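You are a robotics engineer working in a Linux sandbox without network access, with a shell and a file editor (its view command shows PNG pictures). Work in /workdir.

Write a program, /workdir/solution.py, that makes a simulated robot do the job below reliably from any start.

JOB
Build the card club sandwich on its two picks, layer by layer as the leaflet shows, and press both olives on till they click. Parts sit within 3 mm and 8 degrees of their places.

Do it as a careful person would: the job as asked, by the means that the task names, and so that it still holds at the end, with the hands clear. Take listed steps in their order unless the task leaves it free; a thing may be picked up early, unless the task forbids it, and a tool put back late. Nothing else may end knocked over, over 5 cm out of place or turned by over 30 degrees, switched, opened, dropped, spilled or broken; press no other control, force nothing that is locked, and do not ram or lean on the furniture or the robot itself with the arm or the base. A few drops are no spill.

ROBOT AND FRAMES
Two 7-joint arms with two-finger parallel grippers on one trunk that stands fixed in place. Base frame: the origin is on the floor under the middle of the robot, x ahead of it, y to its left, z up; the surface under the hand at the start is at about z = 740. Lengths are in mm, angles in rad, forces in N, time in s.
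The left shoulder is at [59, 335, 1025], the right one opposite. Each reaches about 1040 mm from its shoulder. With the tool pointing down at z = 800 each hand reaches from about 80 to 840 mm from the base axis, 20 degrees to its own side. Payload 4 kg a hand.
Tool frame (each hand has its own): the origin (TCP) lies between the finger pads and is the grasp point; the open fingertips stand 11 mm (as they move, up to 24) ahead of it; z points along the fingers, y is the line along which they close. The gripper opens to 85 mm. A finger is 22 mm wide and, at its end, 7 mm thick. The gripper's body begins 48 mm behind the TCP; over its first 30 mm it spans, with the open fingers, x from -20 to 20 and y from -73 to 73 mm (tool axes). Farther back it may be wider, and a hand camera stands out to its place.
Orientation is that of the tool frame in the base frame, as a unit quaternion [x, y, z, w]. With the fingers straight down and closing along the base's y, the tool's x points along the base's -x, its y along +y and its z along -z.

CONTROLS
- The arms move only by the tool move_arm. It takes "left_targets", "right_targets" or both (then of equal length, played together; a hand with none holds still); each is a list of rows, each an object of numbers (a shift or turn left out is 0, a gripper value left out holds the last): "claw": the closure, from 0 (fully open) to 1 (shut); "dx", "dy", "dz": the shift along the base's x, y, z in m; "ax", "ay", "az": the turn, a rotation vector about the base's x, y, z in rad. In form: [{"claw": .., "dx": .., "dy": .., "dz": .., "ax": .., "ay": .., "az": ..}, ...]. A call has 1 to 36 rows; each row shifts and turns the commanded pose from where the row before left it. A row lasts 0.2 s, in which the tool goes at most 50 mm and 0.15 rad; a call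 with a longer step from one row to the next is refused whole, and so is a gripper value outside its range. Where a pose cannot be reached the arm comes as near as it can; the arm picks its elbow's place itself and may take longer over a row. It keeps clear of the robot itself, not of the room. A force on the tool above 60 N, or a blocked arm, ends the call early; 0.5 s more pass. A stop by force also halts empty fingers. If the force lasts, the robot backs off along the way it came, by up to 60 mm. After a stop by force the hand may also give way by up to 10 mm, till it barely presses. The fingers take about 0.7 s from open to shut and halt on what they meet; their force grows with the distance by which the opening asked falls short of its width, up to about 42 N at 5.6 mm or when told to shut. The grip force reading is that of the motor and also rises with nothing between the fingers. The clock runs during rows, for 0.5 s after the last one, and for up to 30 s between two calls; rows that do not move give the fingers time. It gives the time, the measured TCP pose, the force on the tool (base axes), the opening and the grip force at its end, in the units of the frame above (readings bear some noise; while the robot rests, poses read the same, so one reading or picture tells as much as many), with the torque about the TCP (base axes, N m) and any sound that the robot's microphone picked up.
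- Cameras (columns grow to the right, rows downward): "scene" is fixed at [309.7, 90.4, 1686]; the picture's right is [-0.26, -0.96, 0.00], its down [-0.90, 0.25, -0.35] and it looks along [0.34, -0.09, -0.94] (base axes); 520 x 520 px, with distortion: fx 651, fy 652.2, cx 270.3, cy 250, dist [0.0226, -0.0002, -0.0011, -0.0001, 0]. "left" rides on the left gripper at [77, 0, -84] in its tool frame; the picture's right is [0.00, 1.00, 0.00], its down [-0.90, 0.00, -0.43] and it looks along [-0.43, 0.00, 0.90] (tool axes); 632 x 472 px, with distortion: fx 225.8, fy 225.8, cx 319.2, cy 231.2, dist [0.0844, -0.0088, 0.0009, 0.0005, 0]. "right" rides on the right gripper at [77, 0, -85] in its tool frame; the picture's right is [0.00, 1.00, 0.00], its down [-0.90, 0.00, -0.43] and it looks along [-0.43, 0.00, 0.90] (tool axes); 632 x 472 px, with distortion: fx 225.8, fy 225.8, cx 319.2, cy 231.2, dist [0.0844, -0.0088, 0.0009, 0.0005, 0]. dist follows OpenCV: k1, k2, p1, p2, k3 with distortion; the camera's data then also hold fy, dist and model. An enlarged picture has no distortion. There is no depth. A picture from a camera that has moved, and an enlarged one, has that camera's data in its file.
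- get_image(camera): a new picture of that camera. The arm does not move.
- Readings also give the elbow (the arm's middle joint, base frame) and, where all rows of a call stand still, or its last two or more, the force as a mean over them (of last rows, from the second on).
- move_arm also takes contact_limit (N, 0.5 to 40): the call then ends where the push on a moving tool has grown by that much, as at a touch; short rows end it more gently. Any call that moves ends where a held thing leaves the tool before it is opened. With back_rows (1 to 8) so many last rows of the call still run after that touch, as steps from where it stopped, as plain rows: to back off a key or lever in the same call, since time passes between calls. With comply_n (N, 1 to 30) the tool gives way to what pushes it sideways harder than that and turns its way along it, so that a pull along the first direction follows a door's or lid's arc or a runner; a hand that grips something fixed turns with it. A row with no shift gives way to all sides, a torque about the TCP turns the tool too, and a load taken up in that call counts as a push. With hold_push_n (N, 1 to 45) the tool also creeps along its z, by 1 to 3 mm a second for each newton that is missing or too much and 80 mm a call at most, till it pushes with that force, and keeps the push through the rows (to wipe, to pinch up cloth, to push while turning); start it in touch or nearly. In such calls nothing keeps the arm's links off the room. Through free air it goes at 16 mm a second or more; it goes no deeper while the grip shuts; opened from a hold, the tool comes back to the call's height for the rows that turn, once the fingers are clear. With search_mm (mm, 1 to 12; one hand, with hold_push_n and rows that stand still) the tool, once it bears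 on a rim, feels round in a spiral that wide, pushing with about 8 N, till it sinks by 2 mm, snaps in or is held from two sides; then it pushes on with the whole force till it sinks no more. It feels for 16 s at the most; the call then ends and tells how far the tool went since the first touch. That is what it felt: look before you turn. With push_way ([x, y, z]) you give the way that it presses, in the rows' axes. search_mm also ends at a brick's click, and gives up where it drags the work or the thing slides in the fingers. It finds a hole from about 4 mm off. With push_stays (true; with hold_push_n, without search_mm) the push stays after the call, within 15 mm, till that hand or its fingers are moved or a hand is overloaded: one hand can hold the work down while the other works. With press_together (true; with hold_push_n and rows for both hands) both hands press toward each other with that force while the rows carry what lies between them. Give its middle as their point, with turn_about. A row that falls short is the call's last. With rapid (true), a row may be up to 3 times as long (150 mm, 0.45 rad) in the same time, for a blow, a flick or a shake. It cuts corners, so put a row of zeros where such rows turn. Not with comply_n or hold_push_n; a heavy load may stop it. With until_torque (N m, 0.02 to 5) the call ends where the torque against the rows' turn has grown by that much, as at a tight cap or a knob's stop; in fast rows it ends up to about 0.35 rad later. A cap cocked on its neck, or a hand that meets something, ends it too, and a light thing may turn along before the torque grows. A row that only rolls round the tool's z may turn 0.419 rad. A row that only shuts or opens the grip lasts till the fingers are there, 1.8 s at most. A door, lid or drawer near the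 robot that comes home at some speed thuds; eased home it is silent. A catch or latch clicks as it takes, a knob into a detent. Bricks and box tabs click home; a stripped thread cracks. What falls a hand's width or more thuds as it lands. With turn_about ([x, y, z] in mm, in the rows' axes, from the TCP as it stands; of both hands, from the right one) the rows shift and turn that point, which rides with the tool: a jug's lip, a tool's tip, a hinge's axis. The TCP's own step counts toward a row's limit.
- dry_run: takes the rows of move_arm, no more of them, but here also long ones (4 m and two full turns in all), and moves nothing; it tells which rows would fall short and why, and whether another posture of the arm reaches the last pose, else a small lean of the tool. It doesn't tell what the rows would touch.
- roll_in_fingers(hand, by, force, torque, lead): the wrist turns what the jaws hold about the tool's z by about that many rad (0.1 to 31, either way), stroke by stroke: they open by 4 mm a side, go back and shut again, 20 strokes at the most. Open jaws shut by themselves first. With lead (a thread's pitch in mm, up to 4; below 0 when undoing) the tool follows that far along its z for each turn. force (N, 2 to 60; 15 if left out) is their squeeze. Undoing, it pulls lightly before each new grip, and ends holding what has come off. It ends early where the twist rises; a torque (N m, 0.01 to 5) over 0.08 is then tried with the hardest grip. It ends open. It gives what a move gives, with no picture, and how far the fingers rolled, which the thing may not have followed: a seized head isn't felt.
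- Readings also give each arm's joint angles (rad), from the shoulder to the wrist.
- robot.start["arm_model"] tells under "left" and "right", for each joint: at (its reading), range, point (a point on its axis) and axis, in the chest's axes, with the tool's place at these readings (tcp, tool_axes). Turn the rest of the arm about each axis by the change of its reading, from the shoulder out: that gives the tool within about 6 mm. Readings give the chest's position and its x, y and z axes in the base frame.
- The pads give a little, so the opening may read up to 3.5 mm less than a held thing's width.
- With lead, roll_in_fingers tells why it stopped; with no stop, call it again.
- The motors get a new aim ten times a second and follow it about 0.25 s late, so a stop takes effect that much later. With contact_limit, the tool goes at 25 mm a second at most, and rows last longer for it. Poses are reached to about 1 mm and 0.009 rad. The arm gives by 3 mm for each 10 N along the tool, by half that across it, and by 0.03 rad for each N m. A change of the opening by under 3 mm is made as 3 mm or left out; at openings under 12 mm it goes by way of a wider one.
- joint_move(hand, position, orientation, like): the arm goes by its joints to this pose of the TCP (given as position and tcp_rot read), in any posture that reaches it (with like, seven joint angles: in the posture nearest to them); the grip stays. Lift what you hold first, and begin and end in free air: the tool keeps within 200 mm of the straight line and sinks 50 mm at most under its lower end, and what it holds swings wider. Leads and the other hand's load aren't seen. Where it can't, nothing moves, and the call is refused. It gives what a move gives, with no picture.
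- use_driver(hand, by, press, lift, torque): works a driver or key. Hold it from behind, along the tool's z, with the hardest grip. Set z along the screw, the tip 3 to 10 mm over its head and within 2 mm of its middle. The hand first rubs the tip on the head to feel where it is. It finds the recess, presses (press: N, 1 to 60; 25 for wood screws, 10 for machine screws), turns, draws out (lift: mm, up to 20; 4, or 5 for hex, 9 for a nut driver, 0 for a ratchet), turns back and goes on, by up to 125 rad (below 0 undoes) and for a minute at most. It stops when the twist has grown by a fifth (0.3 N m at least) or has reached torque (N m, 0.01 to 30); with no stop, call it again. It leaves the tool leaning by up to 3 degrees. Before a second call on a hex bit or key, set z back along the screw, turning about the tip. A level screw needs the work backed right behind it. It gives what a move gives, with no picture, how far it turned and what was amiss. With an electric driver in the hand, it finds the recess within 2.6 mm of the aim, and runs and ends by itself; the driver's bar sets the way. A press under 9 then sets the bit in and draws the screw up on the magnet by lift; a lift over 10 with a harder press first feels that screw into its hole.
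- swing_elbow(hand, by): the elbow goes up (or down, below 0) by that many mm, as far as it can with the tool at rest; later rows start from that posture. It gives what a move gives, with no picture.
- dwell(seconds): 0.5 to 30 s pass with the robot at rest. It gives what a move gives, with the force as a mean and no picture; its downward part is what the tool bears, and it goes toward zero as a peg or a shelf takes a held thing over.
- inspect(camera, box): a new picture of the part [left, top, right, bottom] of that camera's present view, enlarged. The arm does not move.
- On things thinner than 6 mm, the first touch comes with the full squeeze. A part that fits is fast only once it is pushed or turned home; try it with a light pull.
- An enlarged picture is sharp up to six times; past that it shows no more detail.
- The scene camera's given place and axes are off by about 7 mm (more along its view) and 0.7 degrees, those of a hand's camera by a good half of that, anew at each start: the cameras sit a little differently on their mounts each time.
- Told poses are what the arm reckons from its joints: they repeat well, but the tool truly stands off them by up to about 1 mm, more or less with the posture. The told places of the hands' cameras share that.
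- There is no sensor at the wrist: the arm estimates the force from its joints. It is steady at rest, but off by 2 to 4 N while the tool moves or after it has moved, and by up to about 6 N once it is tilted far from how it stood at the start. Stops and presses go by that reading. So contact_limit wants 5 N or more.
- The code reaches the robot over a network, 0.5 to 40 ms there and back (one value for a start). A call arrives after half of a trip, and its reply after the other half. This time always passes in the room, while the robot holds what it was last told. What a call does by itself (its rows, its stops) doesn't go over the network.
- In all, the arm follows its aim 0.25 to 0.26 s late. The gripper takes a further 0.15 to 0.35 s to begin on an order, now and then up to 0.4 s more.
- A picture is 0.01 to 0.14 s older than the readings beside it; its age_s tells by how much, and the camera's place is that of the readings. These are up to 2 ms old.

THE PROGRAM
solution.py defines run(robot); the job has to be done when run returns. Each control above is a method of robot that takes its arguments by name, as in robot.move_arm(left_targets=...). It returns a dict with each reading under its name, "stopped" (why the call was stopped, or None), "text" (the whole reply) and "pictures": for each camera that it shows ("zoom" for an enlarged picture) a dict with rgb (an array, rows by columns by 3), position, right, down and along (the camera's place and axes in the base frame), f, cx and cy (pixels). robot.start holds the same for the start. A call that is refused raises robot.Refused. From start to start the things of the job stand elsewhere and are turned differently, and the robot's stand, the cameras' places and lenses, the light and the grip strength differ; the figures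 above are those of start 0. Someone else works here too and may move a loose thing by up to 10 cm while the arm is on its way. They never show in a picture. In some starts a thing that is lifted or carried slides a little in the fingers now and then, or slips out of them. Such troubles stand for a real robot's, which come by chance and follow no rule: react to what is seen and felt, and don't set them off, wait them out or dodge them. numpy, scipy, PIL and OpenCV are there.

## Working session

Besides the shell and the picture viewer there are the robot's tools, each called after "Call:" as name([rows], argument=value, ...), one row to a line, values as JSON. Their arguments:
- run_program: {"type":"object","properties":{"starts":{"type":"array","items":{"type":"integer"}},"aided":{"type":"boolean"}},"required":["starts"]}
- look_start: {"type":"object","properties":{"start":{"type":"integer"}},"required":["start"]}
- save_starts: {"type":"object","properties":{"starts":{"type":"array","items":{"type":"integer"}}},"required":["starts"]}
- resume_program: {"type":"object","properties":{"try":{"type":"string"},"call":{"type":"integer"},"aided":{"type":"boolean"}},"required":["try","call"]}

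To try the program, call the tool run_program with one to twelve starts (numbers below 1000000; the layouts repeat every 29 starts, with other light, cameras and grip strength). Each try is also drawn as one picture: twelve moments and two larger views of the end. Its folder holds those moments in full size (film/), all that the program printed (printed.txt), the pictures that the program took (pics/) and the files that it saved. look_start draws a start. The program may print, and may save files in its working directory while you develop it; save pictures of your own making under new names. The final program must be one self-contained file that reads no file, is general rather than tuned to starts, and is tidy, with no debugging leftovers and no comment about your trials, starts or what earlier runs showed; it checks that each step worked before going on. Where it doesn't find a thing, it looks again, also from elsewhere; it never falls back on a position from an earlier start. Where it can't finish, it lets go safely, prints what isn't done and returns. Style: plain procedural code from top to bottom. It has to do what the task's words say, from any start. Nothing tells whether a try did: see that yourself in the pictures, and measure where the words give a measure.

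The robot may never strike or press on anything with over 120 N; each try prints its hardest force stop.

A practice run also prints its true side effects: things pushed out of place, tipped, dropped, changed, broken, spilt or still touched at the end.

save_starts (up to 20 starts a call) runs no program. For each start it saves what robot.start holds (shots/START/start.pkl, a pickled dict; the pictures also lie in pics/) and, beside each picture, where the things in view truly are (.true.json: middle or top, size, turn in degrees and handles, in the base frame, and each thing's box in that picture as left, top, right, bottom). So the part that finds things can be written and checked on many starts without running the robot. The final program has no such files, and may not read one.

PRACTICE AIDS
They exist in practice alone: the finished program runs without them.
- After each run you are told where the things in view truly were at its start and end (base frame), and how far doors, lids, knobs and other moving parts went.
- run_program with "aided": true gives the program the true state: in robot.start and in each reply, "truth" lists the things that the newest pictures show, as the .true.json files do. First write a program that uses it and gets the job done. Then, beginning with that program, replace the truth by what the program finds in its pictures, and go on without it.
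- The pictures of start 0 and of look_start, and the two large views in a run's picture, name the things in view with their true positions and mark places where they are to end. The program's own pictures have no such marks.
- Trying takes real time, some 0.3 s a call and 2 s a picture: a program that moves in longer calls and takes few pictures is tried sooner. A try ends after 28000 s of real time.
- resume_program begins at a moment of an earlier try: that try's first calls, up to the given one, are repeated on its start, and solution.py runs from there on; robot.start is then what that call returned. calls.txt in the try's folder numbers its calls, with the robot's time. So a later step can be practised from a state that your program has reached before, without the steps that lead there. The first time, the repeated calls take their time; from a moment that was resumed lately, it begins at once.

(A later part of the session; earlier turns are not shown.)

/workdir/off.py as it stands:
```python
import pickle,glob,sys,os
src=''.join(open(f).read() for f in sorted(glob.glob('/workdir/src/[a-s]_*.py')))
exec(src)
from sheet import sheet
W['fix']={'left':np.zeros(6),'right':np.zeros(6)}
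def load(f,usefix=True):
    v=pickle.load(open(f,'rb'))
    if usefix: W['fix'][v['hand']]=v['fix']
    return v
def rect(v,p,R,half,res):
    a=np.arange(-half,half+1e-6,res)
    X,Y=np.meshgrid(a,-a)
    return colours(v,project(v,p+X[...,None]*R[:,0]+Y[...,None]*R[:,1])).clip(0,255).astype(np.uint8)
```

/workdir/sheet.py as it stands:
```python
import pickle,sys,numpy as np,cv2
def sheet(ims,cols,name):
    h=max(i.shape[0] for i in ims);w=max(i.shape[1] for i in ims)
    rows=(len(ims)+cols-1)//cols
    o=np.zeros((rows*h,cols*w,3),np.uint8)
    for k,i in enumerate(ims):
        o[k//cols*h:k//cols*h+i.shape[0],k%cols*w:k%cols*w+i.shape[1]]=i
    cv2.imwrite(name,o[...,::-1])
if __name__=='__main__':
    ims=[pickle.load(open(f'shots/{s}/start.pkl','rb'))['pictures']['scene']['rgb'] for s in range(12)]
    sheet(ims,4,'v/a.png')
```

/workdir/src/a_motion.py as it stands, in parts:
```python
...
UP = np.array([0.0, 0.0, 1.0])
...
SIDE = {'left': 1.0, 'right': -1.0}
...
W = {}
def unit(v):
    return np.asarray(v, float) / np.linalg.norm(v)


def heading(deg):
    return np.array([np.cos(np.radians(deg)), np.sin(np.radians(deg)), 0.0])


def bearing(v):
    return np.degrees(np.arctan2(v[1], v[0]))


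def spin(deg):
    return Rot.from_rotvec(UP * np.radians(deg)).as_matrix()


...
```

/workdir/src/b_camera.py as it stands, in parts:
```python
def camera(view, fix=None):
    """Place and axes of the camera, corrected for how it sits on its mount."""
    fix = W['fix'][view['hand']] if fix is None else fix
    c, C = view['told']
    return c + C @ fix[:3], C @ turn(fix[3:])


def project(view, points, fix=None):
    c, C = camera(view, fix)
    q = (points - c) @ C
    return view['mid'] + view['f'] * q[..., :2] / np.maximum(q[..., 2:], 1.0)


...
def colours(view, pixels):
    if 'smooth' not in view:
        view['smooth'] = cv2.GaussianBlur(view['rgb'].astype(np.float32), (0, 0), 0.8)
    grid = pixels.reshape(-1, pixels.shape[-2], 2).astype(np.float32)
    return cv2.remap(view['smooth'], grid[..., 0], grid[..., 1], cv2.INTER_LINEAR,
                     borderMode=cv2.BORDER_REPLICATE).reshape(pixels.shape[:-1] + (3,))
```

```bash
cd /workdir; cat > geo.py <<'E'
exec(open('off.py').read())
run='5'
T={t['name'].replace(' ','_'):t for t in pickle.load(open(f'runs/009_start{run}/truth.pkl','rb'))}
X={h:pickle.load(open(f'v/fix_{run}_{h}.pkl','rb')) for h in SIDE}
ims=[]
for f in sorted(glob.glob(f'runs/009_start{run}/v*card*.pkl')):
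    v=load(f);h=v['hand'];W['fix'][h]=X[h][:6]
    t=T[os.path.basename(f)[5:-4]]
    p=np.array(t['centre']);p[2]=t['foot_top_z'][1]+X[h][8]-763.1
    R=spin(t['yaw'])
    im=rect(v,p,R,36,0.1)
    g=im.sum(2).astype(np.float32)
    cs=[]
    for sx in (-140,140):
        sub=g[310:411,360+sx-50:360+sx+51];m=sub<(np.percentile(sub,5)*0.6+0.4*np.percentile(sub,60))
        ys,xs=np.nonzero(m);cs.append([(xs.mean()-50+sx)/10,-(ys.mean()-50)/10,2*np.sqrt(m.sum()/np.pi)/10])
    cs=np.array(cs);c=cs.mean(0);d=cs[1]-cs[0]
    p=p+R@[c[0],c[1],0];R=R@spin(bearing(d))
    print(t['name'],cs.round(2).tolist(),np.linalg.norm(d[:2]).round(2))
    im=rect(v,p,R,36,0.1)
    L=np.log(im.astype(np.float32)+8)
    out=[]
    for a in range(0,360,5):
        rr=np.arange(23,35.5,0.1)
        pr=colours(v,project(v,p+rr[:,None]*(R@heading(a)))[None])[0]
        gg=np.linalg.norm(pr[4:]-pr[:-4],axis=1);out.append(rr[2+gg.argmax()])
    out=np.array(out);print('   ',np.median([out[:18],out[18:36],out[36:54],out[54:]],0).round(1).tolist() if 'ham' not in f and 'lett' not in f else out[:37].round(1).tolist())
    print('   top colour',np.median(im[250:470,250:470].reshape(-1,3),0),'tray',np.median(im[:30,:30].reshape(-1,3),0))
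    for k in range(60,720,100): im[k,:]=im[k,:]//2+120; im[:,k]=im[:,k]//2+120
    ims.append(cv2.resize(im,None,fx=.65,fy=.65,interpolation=cv2.INTER_AREA))
v=load(f'runs/009_start{run}/v006_cal.pkl');x=X['left'];W['fix']['left']=x[:6]
R=spin(x[9]);im=rect(v,x[6:9]+[0,0,38],np.column_stack([R[:,0],UP,-R[:,1]]),36,0.1)
for k in range(60,720,100): im[k,:]=im[k,:]//2+120; im[:,k]=im[:,k]//2+120
ims.append(cv2.resize(im,None,fx=.65,fy=.65,interpolation=cv2.INTER_AREA))
sheet(ims,4,'v/a.png')
E
python3 geo.py
```

```text
card tomato round [[-14.16, -1.52, 5.39], [13.85, -1.69, 5.39]] 28.01
    [28.0, 27.9, 28.0, 27.8, 27.9, 27.9, 27.9, 27.9, 28.0, 27.9, 28.0, 28.0, 28.0, 27.9, 28.0, 27.9, 28.0, 27.9]
   top colour [72. 13.  6.] tray [52. 51. 50.]
pale card toast [[-14.41, -1.55, 5.77], [13.57, -1.61, 5.8]] 27.98
    [29.1, 29.1, 29.5, 30.0, 30.9, 32.0, 33.4, 34.4, 34.1, 34.0, 34.1, 34.4, 33.6, 32.0, 30.9, 30.1, 29.5, 29.2]
   top colour [128. 102.  72.] tray [62. 63. 61.]
thick card cheese [[-14.03, -1.48, 5.67], [14.11, -1.77, 5.5]] 28.14
    [33.5, 33.0, 31.4, 29.7, 28.4, 27.3, 26.5, 26.0, 25.7, 25.6, 25.6, 25.9, 26.4, 27.1, 28.0, 29.3, 31.0, 32.7]
   top colour [124.  85.  20.] tray [45. 44. 42.]
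seeded card toast [[-14.59, -1.33, 5.79], [13.35, -1.26, 5.7]] 27.95
    [29.0, 29.1, 29.4, 30.0, 30.9, 32.0, 33.5, 34.4, 34.0, 33.9, 34.1, 34.4, 33.4, 31.9, 30.8, 30.0, 29.4, 29.0]
   top colour [59. 30.  9.] tray [63. 63. 63.]
card lettuce leaf [[-15.31, -0.78, 5.48], [12.97, -0.59, 5.77]] 28.28
    [25.1, 30.4, 28.2, 27.3, 28.4, 30.5, 27.0, 30.6, 28.2, 27.2, 28.4, 30.5, 31.4, 30.2, 28.2, 27.6, 28.4, 30.9, 31.8, 30.6, 28.1, 27.2, 28.4, 30.6, 31.3, 30.0, 28.0, 27.2, 28.4, 30.8, 31.2, 29.9, 27.9, 27.1, 28.8, 30.3, 31.2]
   top colour [102. 147.  47.] tray [67. 66. 61.]
card onion round [[-15.33, -1.08, 5.4], [13.01, -0.85, 5.73]] 28.35
    [26.0, 26.0, 26.1, 25.9, 26.0, 26.0, 26.1, 26.0, 26.1, 25.9, 26.0, 25.9, 26.1, 26.0, 26.0, 26.0, 26.0, 25.9]
   top colour [102.  55.  91.] tray [91. 94. 92.]
thick card ham [[-15.25, -0.81, 5.43], [13.0, -0.55, 5.8]] 28.24
    [30.2, 30.3, 30.7, 31.3, 32.2, 32.9, 33.7, 34.1, 34.3, 34.2, 33.8, 33.4, 32.6, 31.8, 30.9, 29.5, 29.5, 29.1, 29.0, 29.2, 29.5, 30.2, 31.1, 31.9, 32.8, 33.6, 33.8, 34.3, 34.0, 33.8, 33.2, 32.4, 31.8, 30.9, 30.3, 30.0, 29.9]
   top colour [183. 115. 108.] tray [77. 76. 72.]
```

View /workdir/v/a.png

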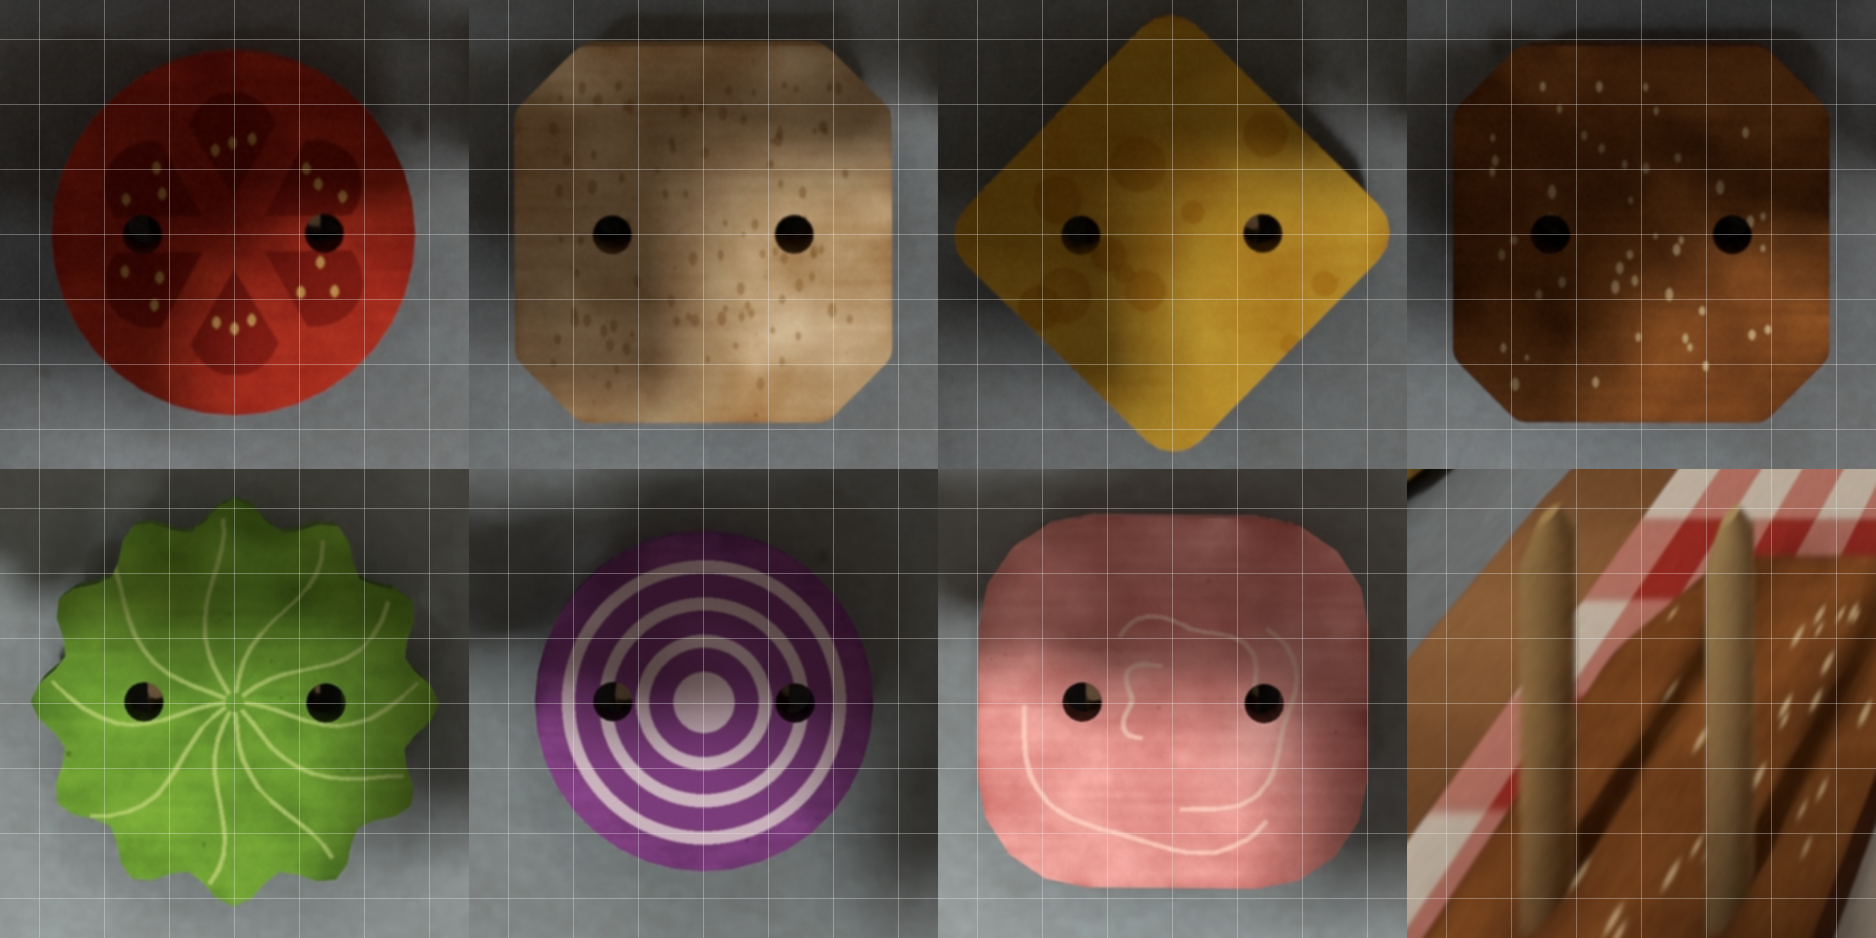

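```bash
cd /workdir; cat > geo2.py <<'E'
exec(open('off.py').read())
ims=[]
for run in ('5','19'):
  T=[t for t in pickle.load(open(f'runs/009_start{run}/truth.pkl','rb')) if 'olive' in t['name']]
  X={h:pickle.load(open(f'v/fix_{run}_{h}.pkl','rb')) for h in SIDE}
  for f,t in zip(sorted(glob.glob(f'runs/009_start{run}/v*olive*.pkl')),T):
    v=load(f);h=v['hand'];W['fix'][h]=X[h][:6]
    p=np.array(t['centre']);p[2]+=X[h][8]-763.1
    c,C=camera(v)
    n=unit(c-p);R=np.eye(3)
    for it in range(3):
        y=unit(np.cross(n,R[:,0]));R=np.column_stack([np.cross(y,n),y,n])
        im=rect(v,p,R,18,0.08).astype(np.float32)
        b=np.log((im[...,2]+3)/(im[...,1]+3));a=np.log((im[...,0]+3)/(im[...,1]+3))
        m=((b<-0.65)&(a<0.15)|(a>0.8)).astype(np.uint8)
        cs=max(cv2.findContours(m,cv2.RETR_EXTERNAL,cv2.CHAIN_APPROX_NONE)[0],key=cv2.contourArea);M=cv2.moments(cv2.convexHull(cs))
        p=p+R@[(M['m10']/M['m00']-225)*.08,-(M['m01']/M['m00']-225)*.08,0]
        ang=-0.5*np.degrees(np.arctan2(2*M['mu11'],M['mu20']-M['mu02']));R=R@spin(ang)
    im=rect(v,p,R,18,0.08)
    print(t['centre'],p.round(1),'axis',R[:,0].round(2),'view',n.round(2))
    im=(255*(im/255.)**0.7).astype(np.uint8)
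    for k in range(0,451,25): im[k,:]=im[k,:]*.85+(35 if k!=225 else 0); im[:,k]=im[:,k]*.85+(35 if k!=225 else 0)
    ims.append(im)
sheet(ims,4,'v/a.png')
E
python3 geo2.py
```

```text
[799.0, -36.0, 749.0] [798.  -37.  749.6] axis [ 0.11 -0.99  0.1 ] view [0.24 0.12 0.96]
[802.0, -183.0, 749.0] [ 801.9 -183.5  749.2] axis [ 0.71 -0.69 -0.14] view [0.26 0.08 0.96]
[799.0, -31.0, 754.0] [797.5 -30.2 753.4] axis [ 0.58 -0.81 -0.05] view [0.24 0.11 0.96]
[718.0, -92.0, 754.0] [717.4 -93.6 753.5] axis [ 0.26 -0.96  0.03] view [0.25 0.1  0.96]
```

View /workdir/v/a.png

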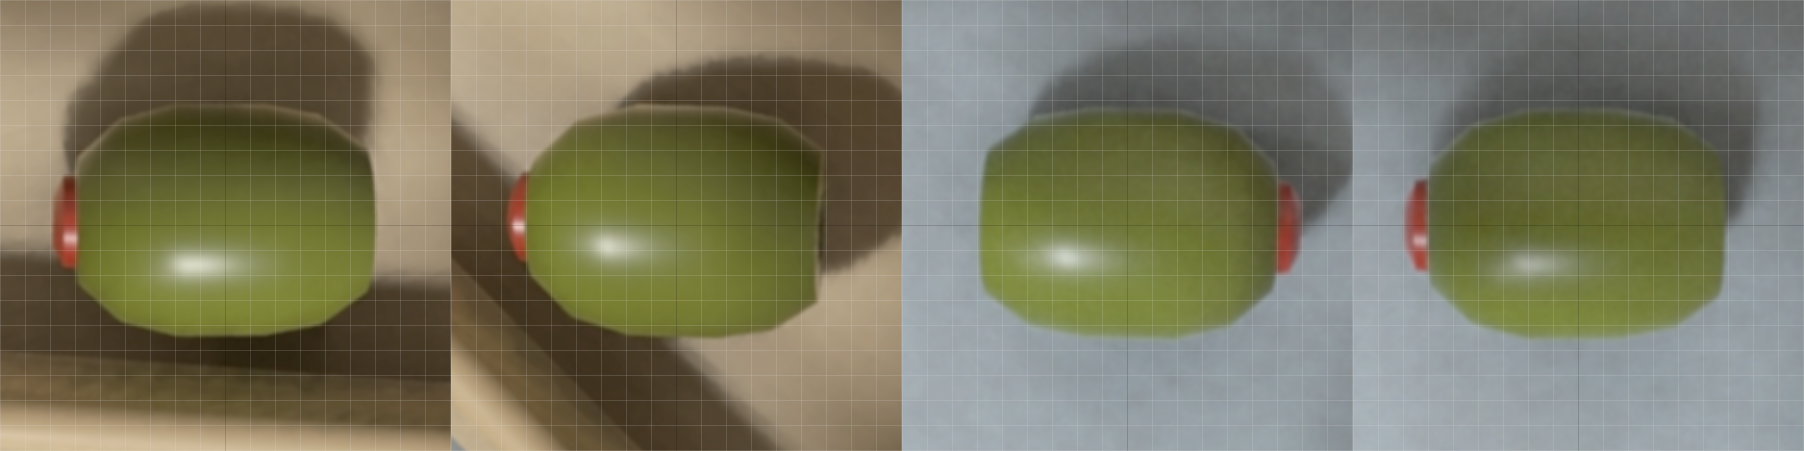

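```bash
cd /workdir && ls -la . src v runs | head -100 && cat src/a_motion.py
```

```text
.:
total 88
drwxr-xr-x  8 agent agent 4096 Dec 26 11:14 .
drwxr-xr-x 22 root  root  4096 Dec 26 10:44 ..
-rw-r--r--  1 agent agent 3120 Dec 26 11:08 cal0.py
-rw-r--r--  1 agent agent  973 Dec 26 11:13 cal1.py
-rw-r--r--  1 agent agent 1595 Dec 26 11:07 col.py
-rw-r--r--  1 agent agent 1994 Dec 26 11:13 geo.py
-rw-r--r--  1 agent agent 1329 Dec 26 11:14 geo2.py
-rw-r--r--  1 agent agent 2185 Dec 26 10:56 lib0.py
-rw-r--r--  1 agent agent 1370 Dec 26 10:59 m1.py
-rw-r--r--  1 agent agent  497 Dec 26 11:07 off.py
drwxr-xr-x  2 agent agent 4096 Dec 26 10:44 pics
-rw-r--r--  1 agent agent  396 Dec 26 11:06 pk.py
drwxr-xr-x 13 agent agent 4096 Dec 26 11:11 runs
-rw-r--r--  1 agent agent  380 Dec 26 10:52 sh.py
-rw-r--r--  1 agent agent  496 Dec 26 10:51 sheet.py
drwxr-xr-x 42 agent agent 4096 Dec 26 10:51 shots
-rw-r--r--  1 agent agent 9975 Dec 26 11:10 solution.py
drwxr-xr-x  2 agent agent 4096 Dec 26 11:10 src
drwxr-xr-x  3 agent agent 4096 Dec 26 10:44 start0
drwxr-xr-x  2 agent agent 4096 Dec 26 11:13 v

runs:
total 52
drwxr-xr-x 13 agent agent 4096 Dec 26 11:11 .
drwxr-xr-x  8 agent agent 4096 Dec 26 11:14 ..
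drwxr-xr-x  3 agent agent 4096 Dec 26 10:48 002_start1
drwxr-xr-x  4 agent agent 4096 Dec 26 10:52 004_start0
drwxr-xr-x  4 agent agent 4096 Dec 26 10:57 005_start0
drwxr-xr-x  4 agent agent 4096 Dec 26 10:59 006_start0
drwxr-xr-x  4 agent agent 4096 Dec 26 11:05 007_start13
drwxr-xr-x  4 agent agent 4096 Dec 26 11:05 007_start19
drwxr-xr-x  4 agent agent 4096 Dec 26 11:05 007_start4
drwxr-xr-x  4 agent agent 4096 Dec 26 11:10 008_start19
drwxr-xr-x  4 agent agent 4096 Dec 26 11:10 008_start5
drwxr-xr-x  4 agent agent 4096 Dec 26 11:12 009_start19
drwxr-xr-x  4 agent agent 4096 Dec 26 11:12 009_start5

src:
total 28
drwxr-xr-x 2 agent agent 4096 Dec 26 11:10 .
drwxr-xr-x 8 agent agent 4096 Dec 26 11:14 ..
-rw-r--r-- 1 agent agent 7343 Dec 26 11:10 a_motion.py
-rw-r--r-- 1 agent agent 1028 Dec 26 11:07 b_camera.py
-rw-r--r-- 1 agent agent 1810 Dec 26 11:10 t_gather.py
-rw-r--r-- 1 agent agent  822 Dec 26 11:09 z_dev.py

v:
total 2444
drwxr-xr-x 2 agent agent    4096 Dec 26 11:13 .
drwxr-xr-x 8 agent agent    4096 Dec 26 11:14 ..
-rw-r--r-- 1 agent agent  744595 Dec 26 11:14 a.png
-rw-r--r-- 1 agent agent 1717842 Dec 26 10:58 b.png
-rw-r--r-- 1 agent agent     236 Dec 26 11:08 fix_13_left.pkl
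-rw-r--r-- 1 agent agent     236 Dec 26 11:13 fix_19_left.pkl
-rw-r--r-- 1 agent agent     236 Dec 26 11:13 fix_19_right.pkl
-rw-r--r-- 1 agent agent     236 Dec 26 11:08 fix_4_left.pkl
-rw-r--r-- 1 agent agent     236 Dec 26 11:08 fix_4_right.pkl
-rw-r--r-- 1 agent agent     236 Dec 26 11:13 fix_5_left.pkl
-rw-r--r-- 1 agent agent     236 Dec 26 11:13 fix_5_right.pkl
import numpy as np
import cv2
from scipy.optimize import least_squares
from scipy.spatial.transform import Rotation as Rot

UP = np.array([0.0, 0.0, 1.0])
TABLE = 740.0
SAFE_Z = TABLE + 112.0
SIDE = {'left': 1.0, 'right': -1.0}
UPPER_ARM, FOREARM, WRIST = 420.8, 314.4, 309.5
REACH = 722.0
W = {}


def unit(v):
    return np.asarray(v, float) / np.linalg.norm(v)


def heading(deg):
    return np.array([np.cos(np.radians(deg)), np.sin(np.radians(deg)), 0.0])


def bearing(v):
    return np.degrees(np.arctan2(v[1], v[0]))


def spin(deg):
    return Rot.from_rotvec(UP * np.radians(deg)).as_matrix()


def turn(rotvec):
    return cv2.Rodrigues(np.asarray(rotvec, float))[0]


def orient(yaw, tilt=0.0):
    """Tool axes: at yaw 0 the camera faces ahead; a positive tilt lowers the camera."""
    return spin(yaw) @ turn([0, np.pi - np.radians(tilt), 0])


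def shoulder(hand):
    return np.array([59.0, 335.0 * SIDE[hand], 1025.0])


def tool(hand):
    r = W['reading']
    return np.array(r[hand + '_position'], float), Rot.from_quat(r[hand + '_tcp_rot']).as_matrix()


def gap(hand):
    return W['reading'][hand + '_finger_gap']


def tip_z(opening):
    """How far the fingertips stand ahead of the TCP."""
    return 24.0 - 0.93 * (57.15 - np.sqrt(57.15 ** 2 - (opening / 2 - 5.0) ** 2))


def hand_boxes(opening):
    g, t = opening / 2, tip_z(opening)
    boxes = [[-20, 20, -73, 73, -100, -48], [-40, 40, -40, 40, -150, -95], [-48, 48, -50, 50, -360, -140],
             [38, 103, -16, 16, -122, -81], [-59, -25, -18, 18, -127, -81], [0, 82, -48, 48, -166, -131]]
    for s in (-1, 1):
        for w, y0, y1, z0, z1 in ((11, g, g + 7, t - 38, t), (11, g, g + 13.5, t - 40, t - 7),
                                  (20, max(g - 9, 0), g + 33, -50, t - 39)):
            boxes.append([-w, w, min(s * y0, s * y1), max(s * y0, s * y1), z0, z1])
    b = np.array(boxes, float)
    return (b[:, 0::2] + b[:, 1::2]) / 2, (b[:, 1::2] - b[:, 0::2]) / 2


def lowest(R, opening):
    mid, half = hand_boxes(opening)
    return np.min(mid @ R[2] - half @ np.abs(R[2]))


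def roll(a):
    return np.array([[np.cos(a), -np.sin(a), 0], [np.sin(a), np.cos(a), 0], [0, 0, 1]])


def bend(a):
    return np.array([[np.cos(a), 0, np.sin(a)], [0, 1, 0], [-np.sin(a), 0, np.cos(a)]])


def forward(hand, q):
    s = SIDE[hand]
    upper = roll(-s * q[0]) @ bend(q[1])
    fore = upper @ roll(s * q[2]) @ bend(q[3])
    R = fore @ roll(s * q[4]) @ bend(q[5]) @ roll(s * q[6] + np.pi)
    return shoulder(hand) + UPPER_ARM * upper[:, 2] + FOREARM * fore[:, 2] + WRIST * R[:, 2], R


def posture(hand, p, R, bent=0.35):
    """Joint angles with the elbow up and well inside their ranges, or None."""
    s = SIDE[hand]
    arm = p - WRIST * R[:, 2] - shoulder(hand)
    d = np.linalg.norm(arm)
    if not 320 < d < REACH:
        return None
    along = (d * d + UPPER_ARM ** 2 - FOREARM ** 2) / (2 * d)
    a = arm / d
    high = unit(UP - a * a[2])
    for swivel in (0.0, 0.45, 0.8, -0.3):
        elbow = a * along + np.sqrt(UPPER_ARM ** 2 - along ** 2) * (np.cos(swivel) * high + np.sin(swivel) * s * np.cross(high, a))
        q = [-s * np.arctan2(elbow[1], elbow[0]), np.arccos(elbow[2] / UPPER_ARM)]
        upper = roll(-s * q[0]) @ bend(q[1])
        f = upper.T @ (arm - elbow) / FOREARM
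        q += [s * np.arctan2(f[1], f[0]), np.arccos(f[2])]
        M = (upper @ roll(s * q[2]) @ bend(q[3])).T @ R @ roll(np.pi)
        for b in ((1, -1) if M[0, 2] > 0 else (-1, 1)):
            wrist = [s * np.arctan2(b * M[1, 2], b * M[0, 2]), b * np.arccos(np.clip(M[2, 2], -1, 1)), s * np.arctan2(b * M[2, 1], -b * M[2, 0])]
            if elbow[0] > 60 and abs(wrist[0]) < 2.3 and bent < abs(wrist[1]) < 1.85 and abs(wrist[2]) < 2.7:
                return np.array(q + wrist)
    return None


def within_reach(hand, p, R):
    arm = p - WRIST * R[:, 2] - shoulder(hand)
    flat = np.hypot(arm[0], arm[1])
    over = flat - np.sqrt((REACH - 1) ** 2 - arm[2] ** 2)
    return p - max(over, 0) * np.array([arm[0], arm[1], 0]) / flat


def move(robot, hand, goal, R=None, step=20.0, opening=None, **options):
    """A straight move; False if it was stopped on the way."""
    p0, R0 = tool(hand)
    d, w = goal - p0, Rot.from_matrix((R0 if R is None else R) @ R0.T).as_rotvec()
    n = min(int(max(np.linalg.norm(d) / step, np.linalg.norm(w) / 0.1)) + 1, 35)
    row = dict(zip(('dx', 'dy', 'dz', 'ax', 'ay', 'az'), map(float, np.r_[d / 1000, w] / n)))
    if opening is not None:
        row['claw'] = float(np.clip(1 - opening / 85, 0, 1))
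    W['reading'] = robot.move_arm(**{hand + '_targets': [row] * n + [{'dx': 0.0}]}, **options)
    trace(hand, goal, W['reading'])
    return not W['reading']['stopped']


def hop(robot, hand, p, R, like):
    W['reading'] = robot.joint_move(hand=hand, position=p.tolist(), orientation=Rot.from_matrix(R).as_quat().tolist(), like=like.tolist())
    trace(hand, p, W['reading'], like)


def travel(robot, hand, goal, R):
    """Up, across by the joints above everything on the tray, and down again."""
    p0, R0 = tool(hand)
    rise = SAFE_Z - p0[2] - lowest(R0, gap(hand))
    if rise > 4:
        move(robot, hand, within_reach(hand, p0 + UP * rise, R0))
    over = within_reach(hand, goal + UP * max(SAFE_Z - goal[2] - lowest(R, gap(hand)), 0), R)
    q0, q1 = np.array(W['reading'][hand + '_joint angles']), posture(hand, over, R)
    if q1 is None:
        q1 = posture(hand, over, R, 0.0)
    poses = [forward(hand, q0 + (q1 - q0) * s) for s in np.linspace(0, 1, 13)]
    dip = max(SAFE_Z - p[2] - lowest(Q, gap(hand)) for p, Q in poses)
    n = 1 if dip < 8 else 2 if dip < 25 else 4
    for i in range(1, n):
        p, Q = poses[12 * i // n]
        p = p + UP * max(SAFE_Z + 8 - p[2] - lowest(Q, gap(hand)), 0)
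        hop(robot, hand, within_reach(hand, p, Q), Q, q0 + (q1 - q0) * i / n)
    hop(robot, hand, over, R, q1)
    return np.linalg.norm(over - goal) < 2 or move(robot, hand, goal, R)


def camera_pose(pic):
    return np.array(pic['position'], float), Rot.from_matrix(np.column_stack([pic['right'], pic['down'], pic['along']])).as_matrix()


def begin(robot):
    W.clear()
    W.update(reading=robot.start, mount={}, fix={}, lens={})
    for hand in SIDE:
        pic = robot.start['pictures'][hand]
        (p, R), (c, C) = tool(hand), camera_pose(pic)
        W['mount'][hand] = (R.T @ (c - p), R.T @ C)
        W['fix'][hand] = np.zeros(6)
        W['lens'][hand] = (pic['f'], pic['cx'], pic['cy'], pic['rgb'].shape[1], pic['rgb'].shape[0])


def picture(robot, hand, point, radius):
    """An enlarged picture of the ball of that radius round the point."""
    (p, R), (m, M) = tool(hand), W['mount'][hand]
    f, cx, cy, width, height = W['lens'][hand]
    x, y, z = M.T @ (R.T @ (point - p) - m) - W['fix'][hand][:3]
    h = np.clip(f * radius * (x * x + y * y + z * z) ** 0.5 / z ** 2, height / 12, height / 2)
    w = h * width / height
    u, v = np.clip(cx + f * x / z, w, width - w), np.clip(cy + f * y / z, h, height - h)
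    pic = robot.inspect(camera=hand, box=[int(round(a)) for a in (u - w, v - h, u + w, v + h)])['pictures']['zoom']
    c, C = camera_pose(pic)
    view = dict(hand=hand, rgb=pic['rgb'], f=pic['f'], mid=np.array([pic['cx'], pic['cy']]), told=(c, C),
                tool=(c - C @ M.T @ m, C @ M.T), gap=gap(hand))
    keep(view)
    return view
```

```bash
cd /workdir && cat src/b_camera.py src/z_dev.py src/t_gather.py off.py cal0.py sh.py pk.py
```

```text
def camera(view, fix=None):
    """Place and axes of the camera, corrected for how it sits on its mount."""
    fix = W['fix'][view['hand']] if fix is None else fix
    c, C = view['told']
    return c + C @ fix[:3], C @ turn(fix[3:])


def project(view, points, fix=None):
    c, C = camera(view, fix)
    q = (points - c) @ C
    return view['mid'] + view['f'] * q[..., :2] / np.maximum(q[..., 2:], 1.0)


def on_level(view, pixels, z):
    c, C = camera(view)
    rays = np.concatenate([(pixels - view['mid']) / view['f'], np.ones(pixels.shape[:-1] + (1,))], -1) @ C.T
    return c + rays * (z - c[2]) / np.minimum(rays[..., 2:], -1e-3)


def colours(view, pixels):
    if 'smooth' not in view:
        view['smooth'] = cv2.GaussianBlur(view['rgb'].astype(np.float32), (0, 0), 0.8)
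    grid = pixels.reshape(-1, pixels.shape[-2], 2).astype(np.float32)
    return cv2.remap(view['smooth'], grid[..., 0], grid[..., 1], cv2.INTER_LINEAR,
                     borderMode=cv2.BORDER_REPLICATE).reshape(pixels.shape[:-1] + (3,))


def trace(hand, p, r, like=None):
    extra = [l for l in r['text'].split('\n') if not l.startswith(('left_', 'right_', 'chest', 't:')) and 'joints allow' not in l]
    print('  t=%.1f' % r['t'], hand[0], np.round(p, 1), 'err', np.round(np.array(r[hand + '_position']) - p, 1), 'F', r[hand + '_ft_force'], 'gap', r[hand + '_finger_gap'], r[hand + '_finger_force'],
          'j', np.round(r[hand + '_joint angles'], 1).tolist(), '' if like is None else 'dq %.2f' % np.abs(like - r[hand + '_joint angles']).max(), r['stopped'] or '', ' | '.join(extra))


def keep(view):
    import pickle, sys
    W['n'] = W.get('n', 0) + 1
    name = 'v%03d_%s' % (W['n'], W.get('tag') or sys._getframe(2).f_code.co_name)
    view['name'] = name
    pickle.dump(dict(view, fix=W['fix'][view['hand']].copy()), open(name + '.pkl', 'wb'))


def run(robot):
    begin(robot)
    T = {t['name']: t for t in robot.start['truth']}
    olives = [t for t in robot.start['truth'] if 'olive' in t['name']]
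    import pickle
    pickle.dump(robot.start['truth'], open('truth.pkl', 'wb'))
    B = np.array(T['sandwich board with two picks']['centre']); B[2] = 763
    for hand in SIDE:
        travel(robot, hand, np.array([430, 470 * SIDE[hand], 1000.]), orient(180, 0))
    for hand in SIDE:
        W['tag'] = 'survey'
        y = {'left': 130, 'right': -220}[hand]
        travel(robot, hand, np.array([570, y, 1020.]), orient(180, -25))
        picture(robot, hand, np.array([680, y, 750.]), 190)
        picture(robot, hand, np.array([680, y, 750.]), 1000)
        W['tag'] = 'cal'
        out = bearing(B - shoulder(hand))
        for lean, way, yaw in ((20, 0, 70), (20, 0, 180), (20, 0, 290), (40, 55, 180), (40, -55, 180)):
            R = turn(-heading(out + way + 90) * np.radians(lean)) @ orient(out + yaw * SIDE[hand])
            travel(robot, hand, B - R[:, 2] * (125 + lean), R)
            picture(robot, hand, B, 70)
        R = orient(out + 180, -25)
        for d in ([-30, 80, 130], [-30, -80, 130], [-40, 0, 240], [-40, 0, 115]):
            travel(robot, hand, B + spin(out) @ d, R)
            picture(robot, hand, B, 70)
        for k, t in list(T.items()) + [('olive', o) for o in olives]:
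            if ('card' in k or k == 'olive') and (t['centre'][1] > B[1]) == (hand == 'left'):
                c = np.array(t['centre'], float)
                W['tag'] = k.replace(' ', '_')
                R = orient(bearing(c - shoulder(hand)) + 180, -20)
                travel(robot, hand, c + [0, 0, 45], R)
                picture(robot, hand, c, 42)
        travel(robot, hand, np.array([430, 470 * SIDE[hand], 1000.]), orient(180, 0))
import pickle,glob,sys,os
src=''.join(open(f).read() for f in sorted(glob.glob('/workdir/src/[a-s]_*.py')))
exec(src)
from sheet import sheet
W['fix']={'left':np.zeros(6),'right':np.zeros(6)}
def load(f,usefix=True):
    v=pickle.load(open(f,'rb'))
    if usefix: W['fix'][v['hand']]=v['fix']
    return v
def rect(v,p,R,half,res):
    a=np.arange(-half,half+1e-6,res)
    X,Y=np.meshgrid(a,-a)
    return colours(v,project(v,p+X[...,None]*R[:,0]+Y[...,None]*R[:,1])).clip(0,255).astype(np.uint8)
exec(open('off.py').read())
def edge_search(view, points, across, reach, weights):
    px = project(view, points)
    tang = project(view, points + 0.5*np.cross(UP,across)) - px
    n = np.stack([tang[:,1],-tang[:,0]],1); n/=np.linalg.norm(n,axis=1)[:,None]
    s = ((project(view, points+across)-px)*n).sum(1)
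    n*=np.sign(s)[:,None]
    k=int(np.ceil(reach*np.abs(s).mean()))+2
    t=np.arange(-k,k+1)
    prof=colours(view,px[:,None]+n[:,None]*t[None,:,None])
    g=((prof[:,2:]-prof[:,:-2])*weights[:,None]).sum(2)
    i=np.argmax(g[:,1:-1],1)+1; r=np.arange(len(i))
    a,b,c=g[r,i-1],g[r,i],g[r,i+1]
    off=t[i+1]+np.clip(0.5*(a-c)/np.minimum(a-2*b+c,-1e-6),-1,1)
    ok=(b>8)&(b>=a)&(b>=c)&(px>k).all(1)&(px<np.array([632,472])-k).all(1)
    return px+n*off[:,None],n,ok
def napkin(size):
    P=[];N=[];S=[]
    cell=size/10
    for line in range(1,10):
        for j in range(10):
            for fr in (.3,.7):
                a=-size/2+line*cell;b=-size/2+(j+fr)*cell
                if max(abs(a),abs(b))<33: continue
                sg=-1 if line%2 else 1
                P+=[[a,b,0],[b,-a,0]];N+=[[1,0,0],[0,-1,0]];S+=[sg,sg]
    return np.array(P),np.array(N,float),np.array(S)[:,None]*np.array([0,1.,0])
def coarse(v,p,yaw):
    best=None
    a=np.arange(-65,66,1.);X,Y=np.meshgrid(a,a);R=spin(yaw)
    g=np.log(colours(v,project(v,p+X[...,None]*R[:,0]+Y[...,None]*R[:,1]))[...,1]+10)
    g-=cv2.blur(g,(20,20))
    b=np.arange(-49.5,50,1.);X,Y=np.meshgrid(b,b)
    T=1-(np.floor((X+50)/10)%2+np.floor((50-Y)/10)%2);T[(abs(X)<30)&(abs(Y)<30)]=0
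    m=cv2.matchTemplate(g,T.astype(np.float32),cv2.TM_CCORR)
    j,i=np.unravel_index(m.argmax(),m.shape)
    return p+R@[i-15.5,j-15.5,0]
def calib(vs,p,yaw,size=100,free=False):
    obs=[]
    P,N,S=napkin(size)
    for v in vs:
        x=np.r_[coarse(v,p,yaw),yaw]
        for reach in (3,2,1):
            q,n,ok=edge_search(v,P@spin(x[3]).T+x[:3],N@spin(x[3]).T,reach,S)
            f=lambda x:((project(v,P@spin(x[3]).T+x[:3])-q)*n).sum(1)[ok]
            r=least_squares(f,x,loss='soft_l1');x=r.x
        good=ok.copy();good[ok]=np.abs(r.fun)<1.5
        obs.append((v,q[good],n[good],P[good]))
        #print(np.round(x,2),good.sum(),np.std(r.fun[np.abs(r.fun)<1.5]).round(2))
    def f(x):
        return np.concatenate([((project(v,x[10]*Q@spin(x[9]).T+x[6:9],x[:6])-q)*n).sum(1) for v,q,n,Q in obs]+[[(x[10]-1)*(1 if free else 1e5)],x[:3]/4,x[3:6]/0.007])
    r=least_squares(f,np.r_[np.zeros(6),p,yaw,1],x_scale=[1,1,1,.005,.005,.005,1,1,1,1,.01])
    print('fix',r.x[:3].round(2),np.degrees(r.x[3:6]).round(2),'board',r.x[6:10].round(2),'scale',r.x[10].round(4),'rms',r.fun.std().round(2))
    return r.x
if __name__=='__main__':
  for run,hand,ids,p,yaw in (('13','left',[3,4,5,6],[645,-40,757],-90),('4','left',[3,4,5,6,7],[663,-146,757],132),('4','right',[14,15,16,17,18],[663,-146,757],132),('19','right',[14,15,16,17,18],[695,60,757],-90)):
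    vs=[load(f'runs/007_start{run}/v{i:03d}_cal.pkl') for i in ids]
    for free in (True,False): x=calib(vs,np.array(p,float),yaw,free=free)
    pickle.dump(x,open(f'v/fix_{run}_{hand}.pkl','wb'))
import sys,cv2,numpy as np
from sheet import sheet
cols=int(sys.argv[1]); sc=float(sys.argv[2])
ims=[]
for f in sys.argv[3:]:
    i=cv2.imread(f)[...,::-1].copy()
    if sc!=1: i=cv2.resize(i,None,fx=sc,fy=sc,interpolation=cv2.INTER_AREA if sc<1 else cv2.INTER_CUBIC)
    cv2.putText(i,f.split('/')[-1][:-4],(3,14),0,0.5,(255,255,0),1)
    ims.append(i)
sheet(ims,cols,'v/a.png')
import sys,cv2,numpy as np,pickle
from sheet import sheet
cols=int(sys.argv[1]); sc=float(sys.argv[2])
ims=[]
for f in sys.argv[3:]:
    i=pickle.load(open(f,'rb'))['rgb'].copy()
    if sc!=1: i=cv2.resize(i,None,fx=sc,fy=sc,interpolation=cv2.INTER_AREA if sc<1 else cv2.INTER_CUBIC)
    cv2.putText(i,f.split('/')[-1][:-4],(3,12),0,0.4,(255,255,0),1)
    ims.append(i)
sheet(ims,cols,'v/a.png')
```

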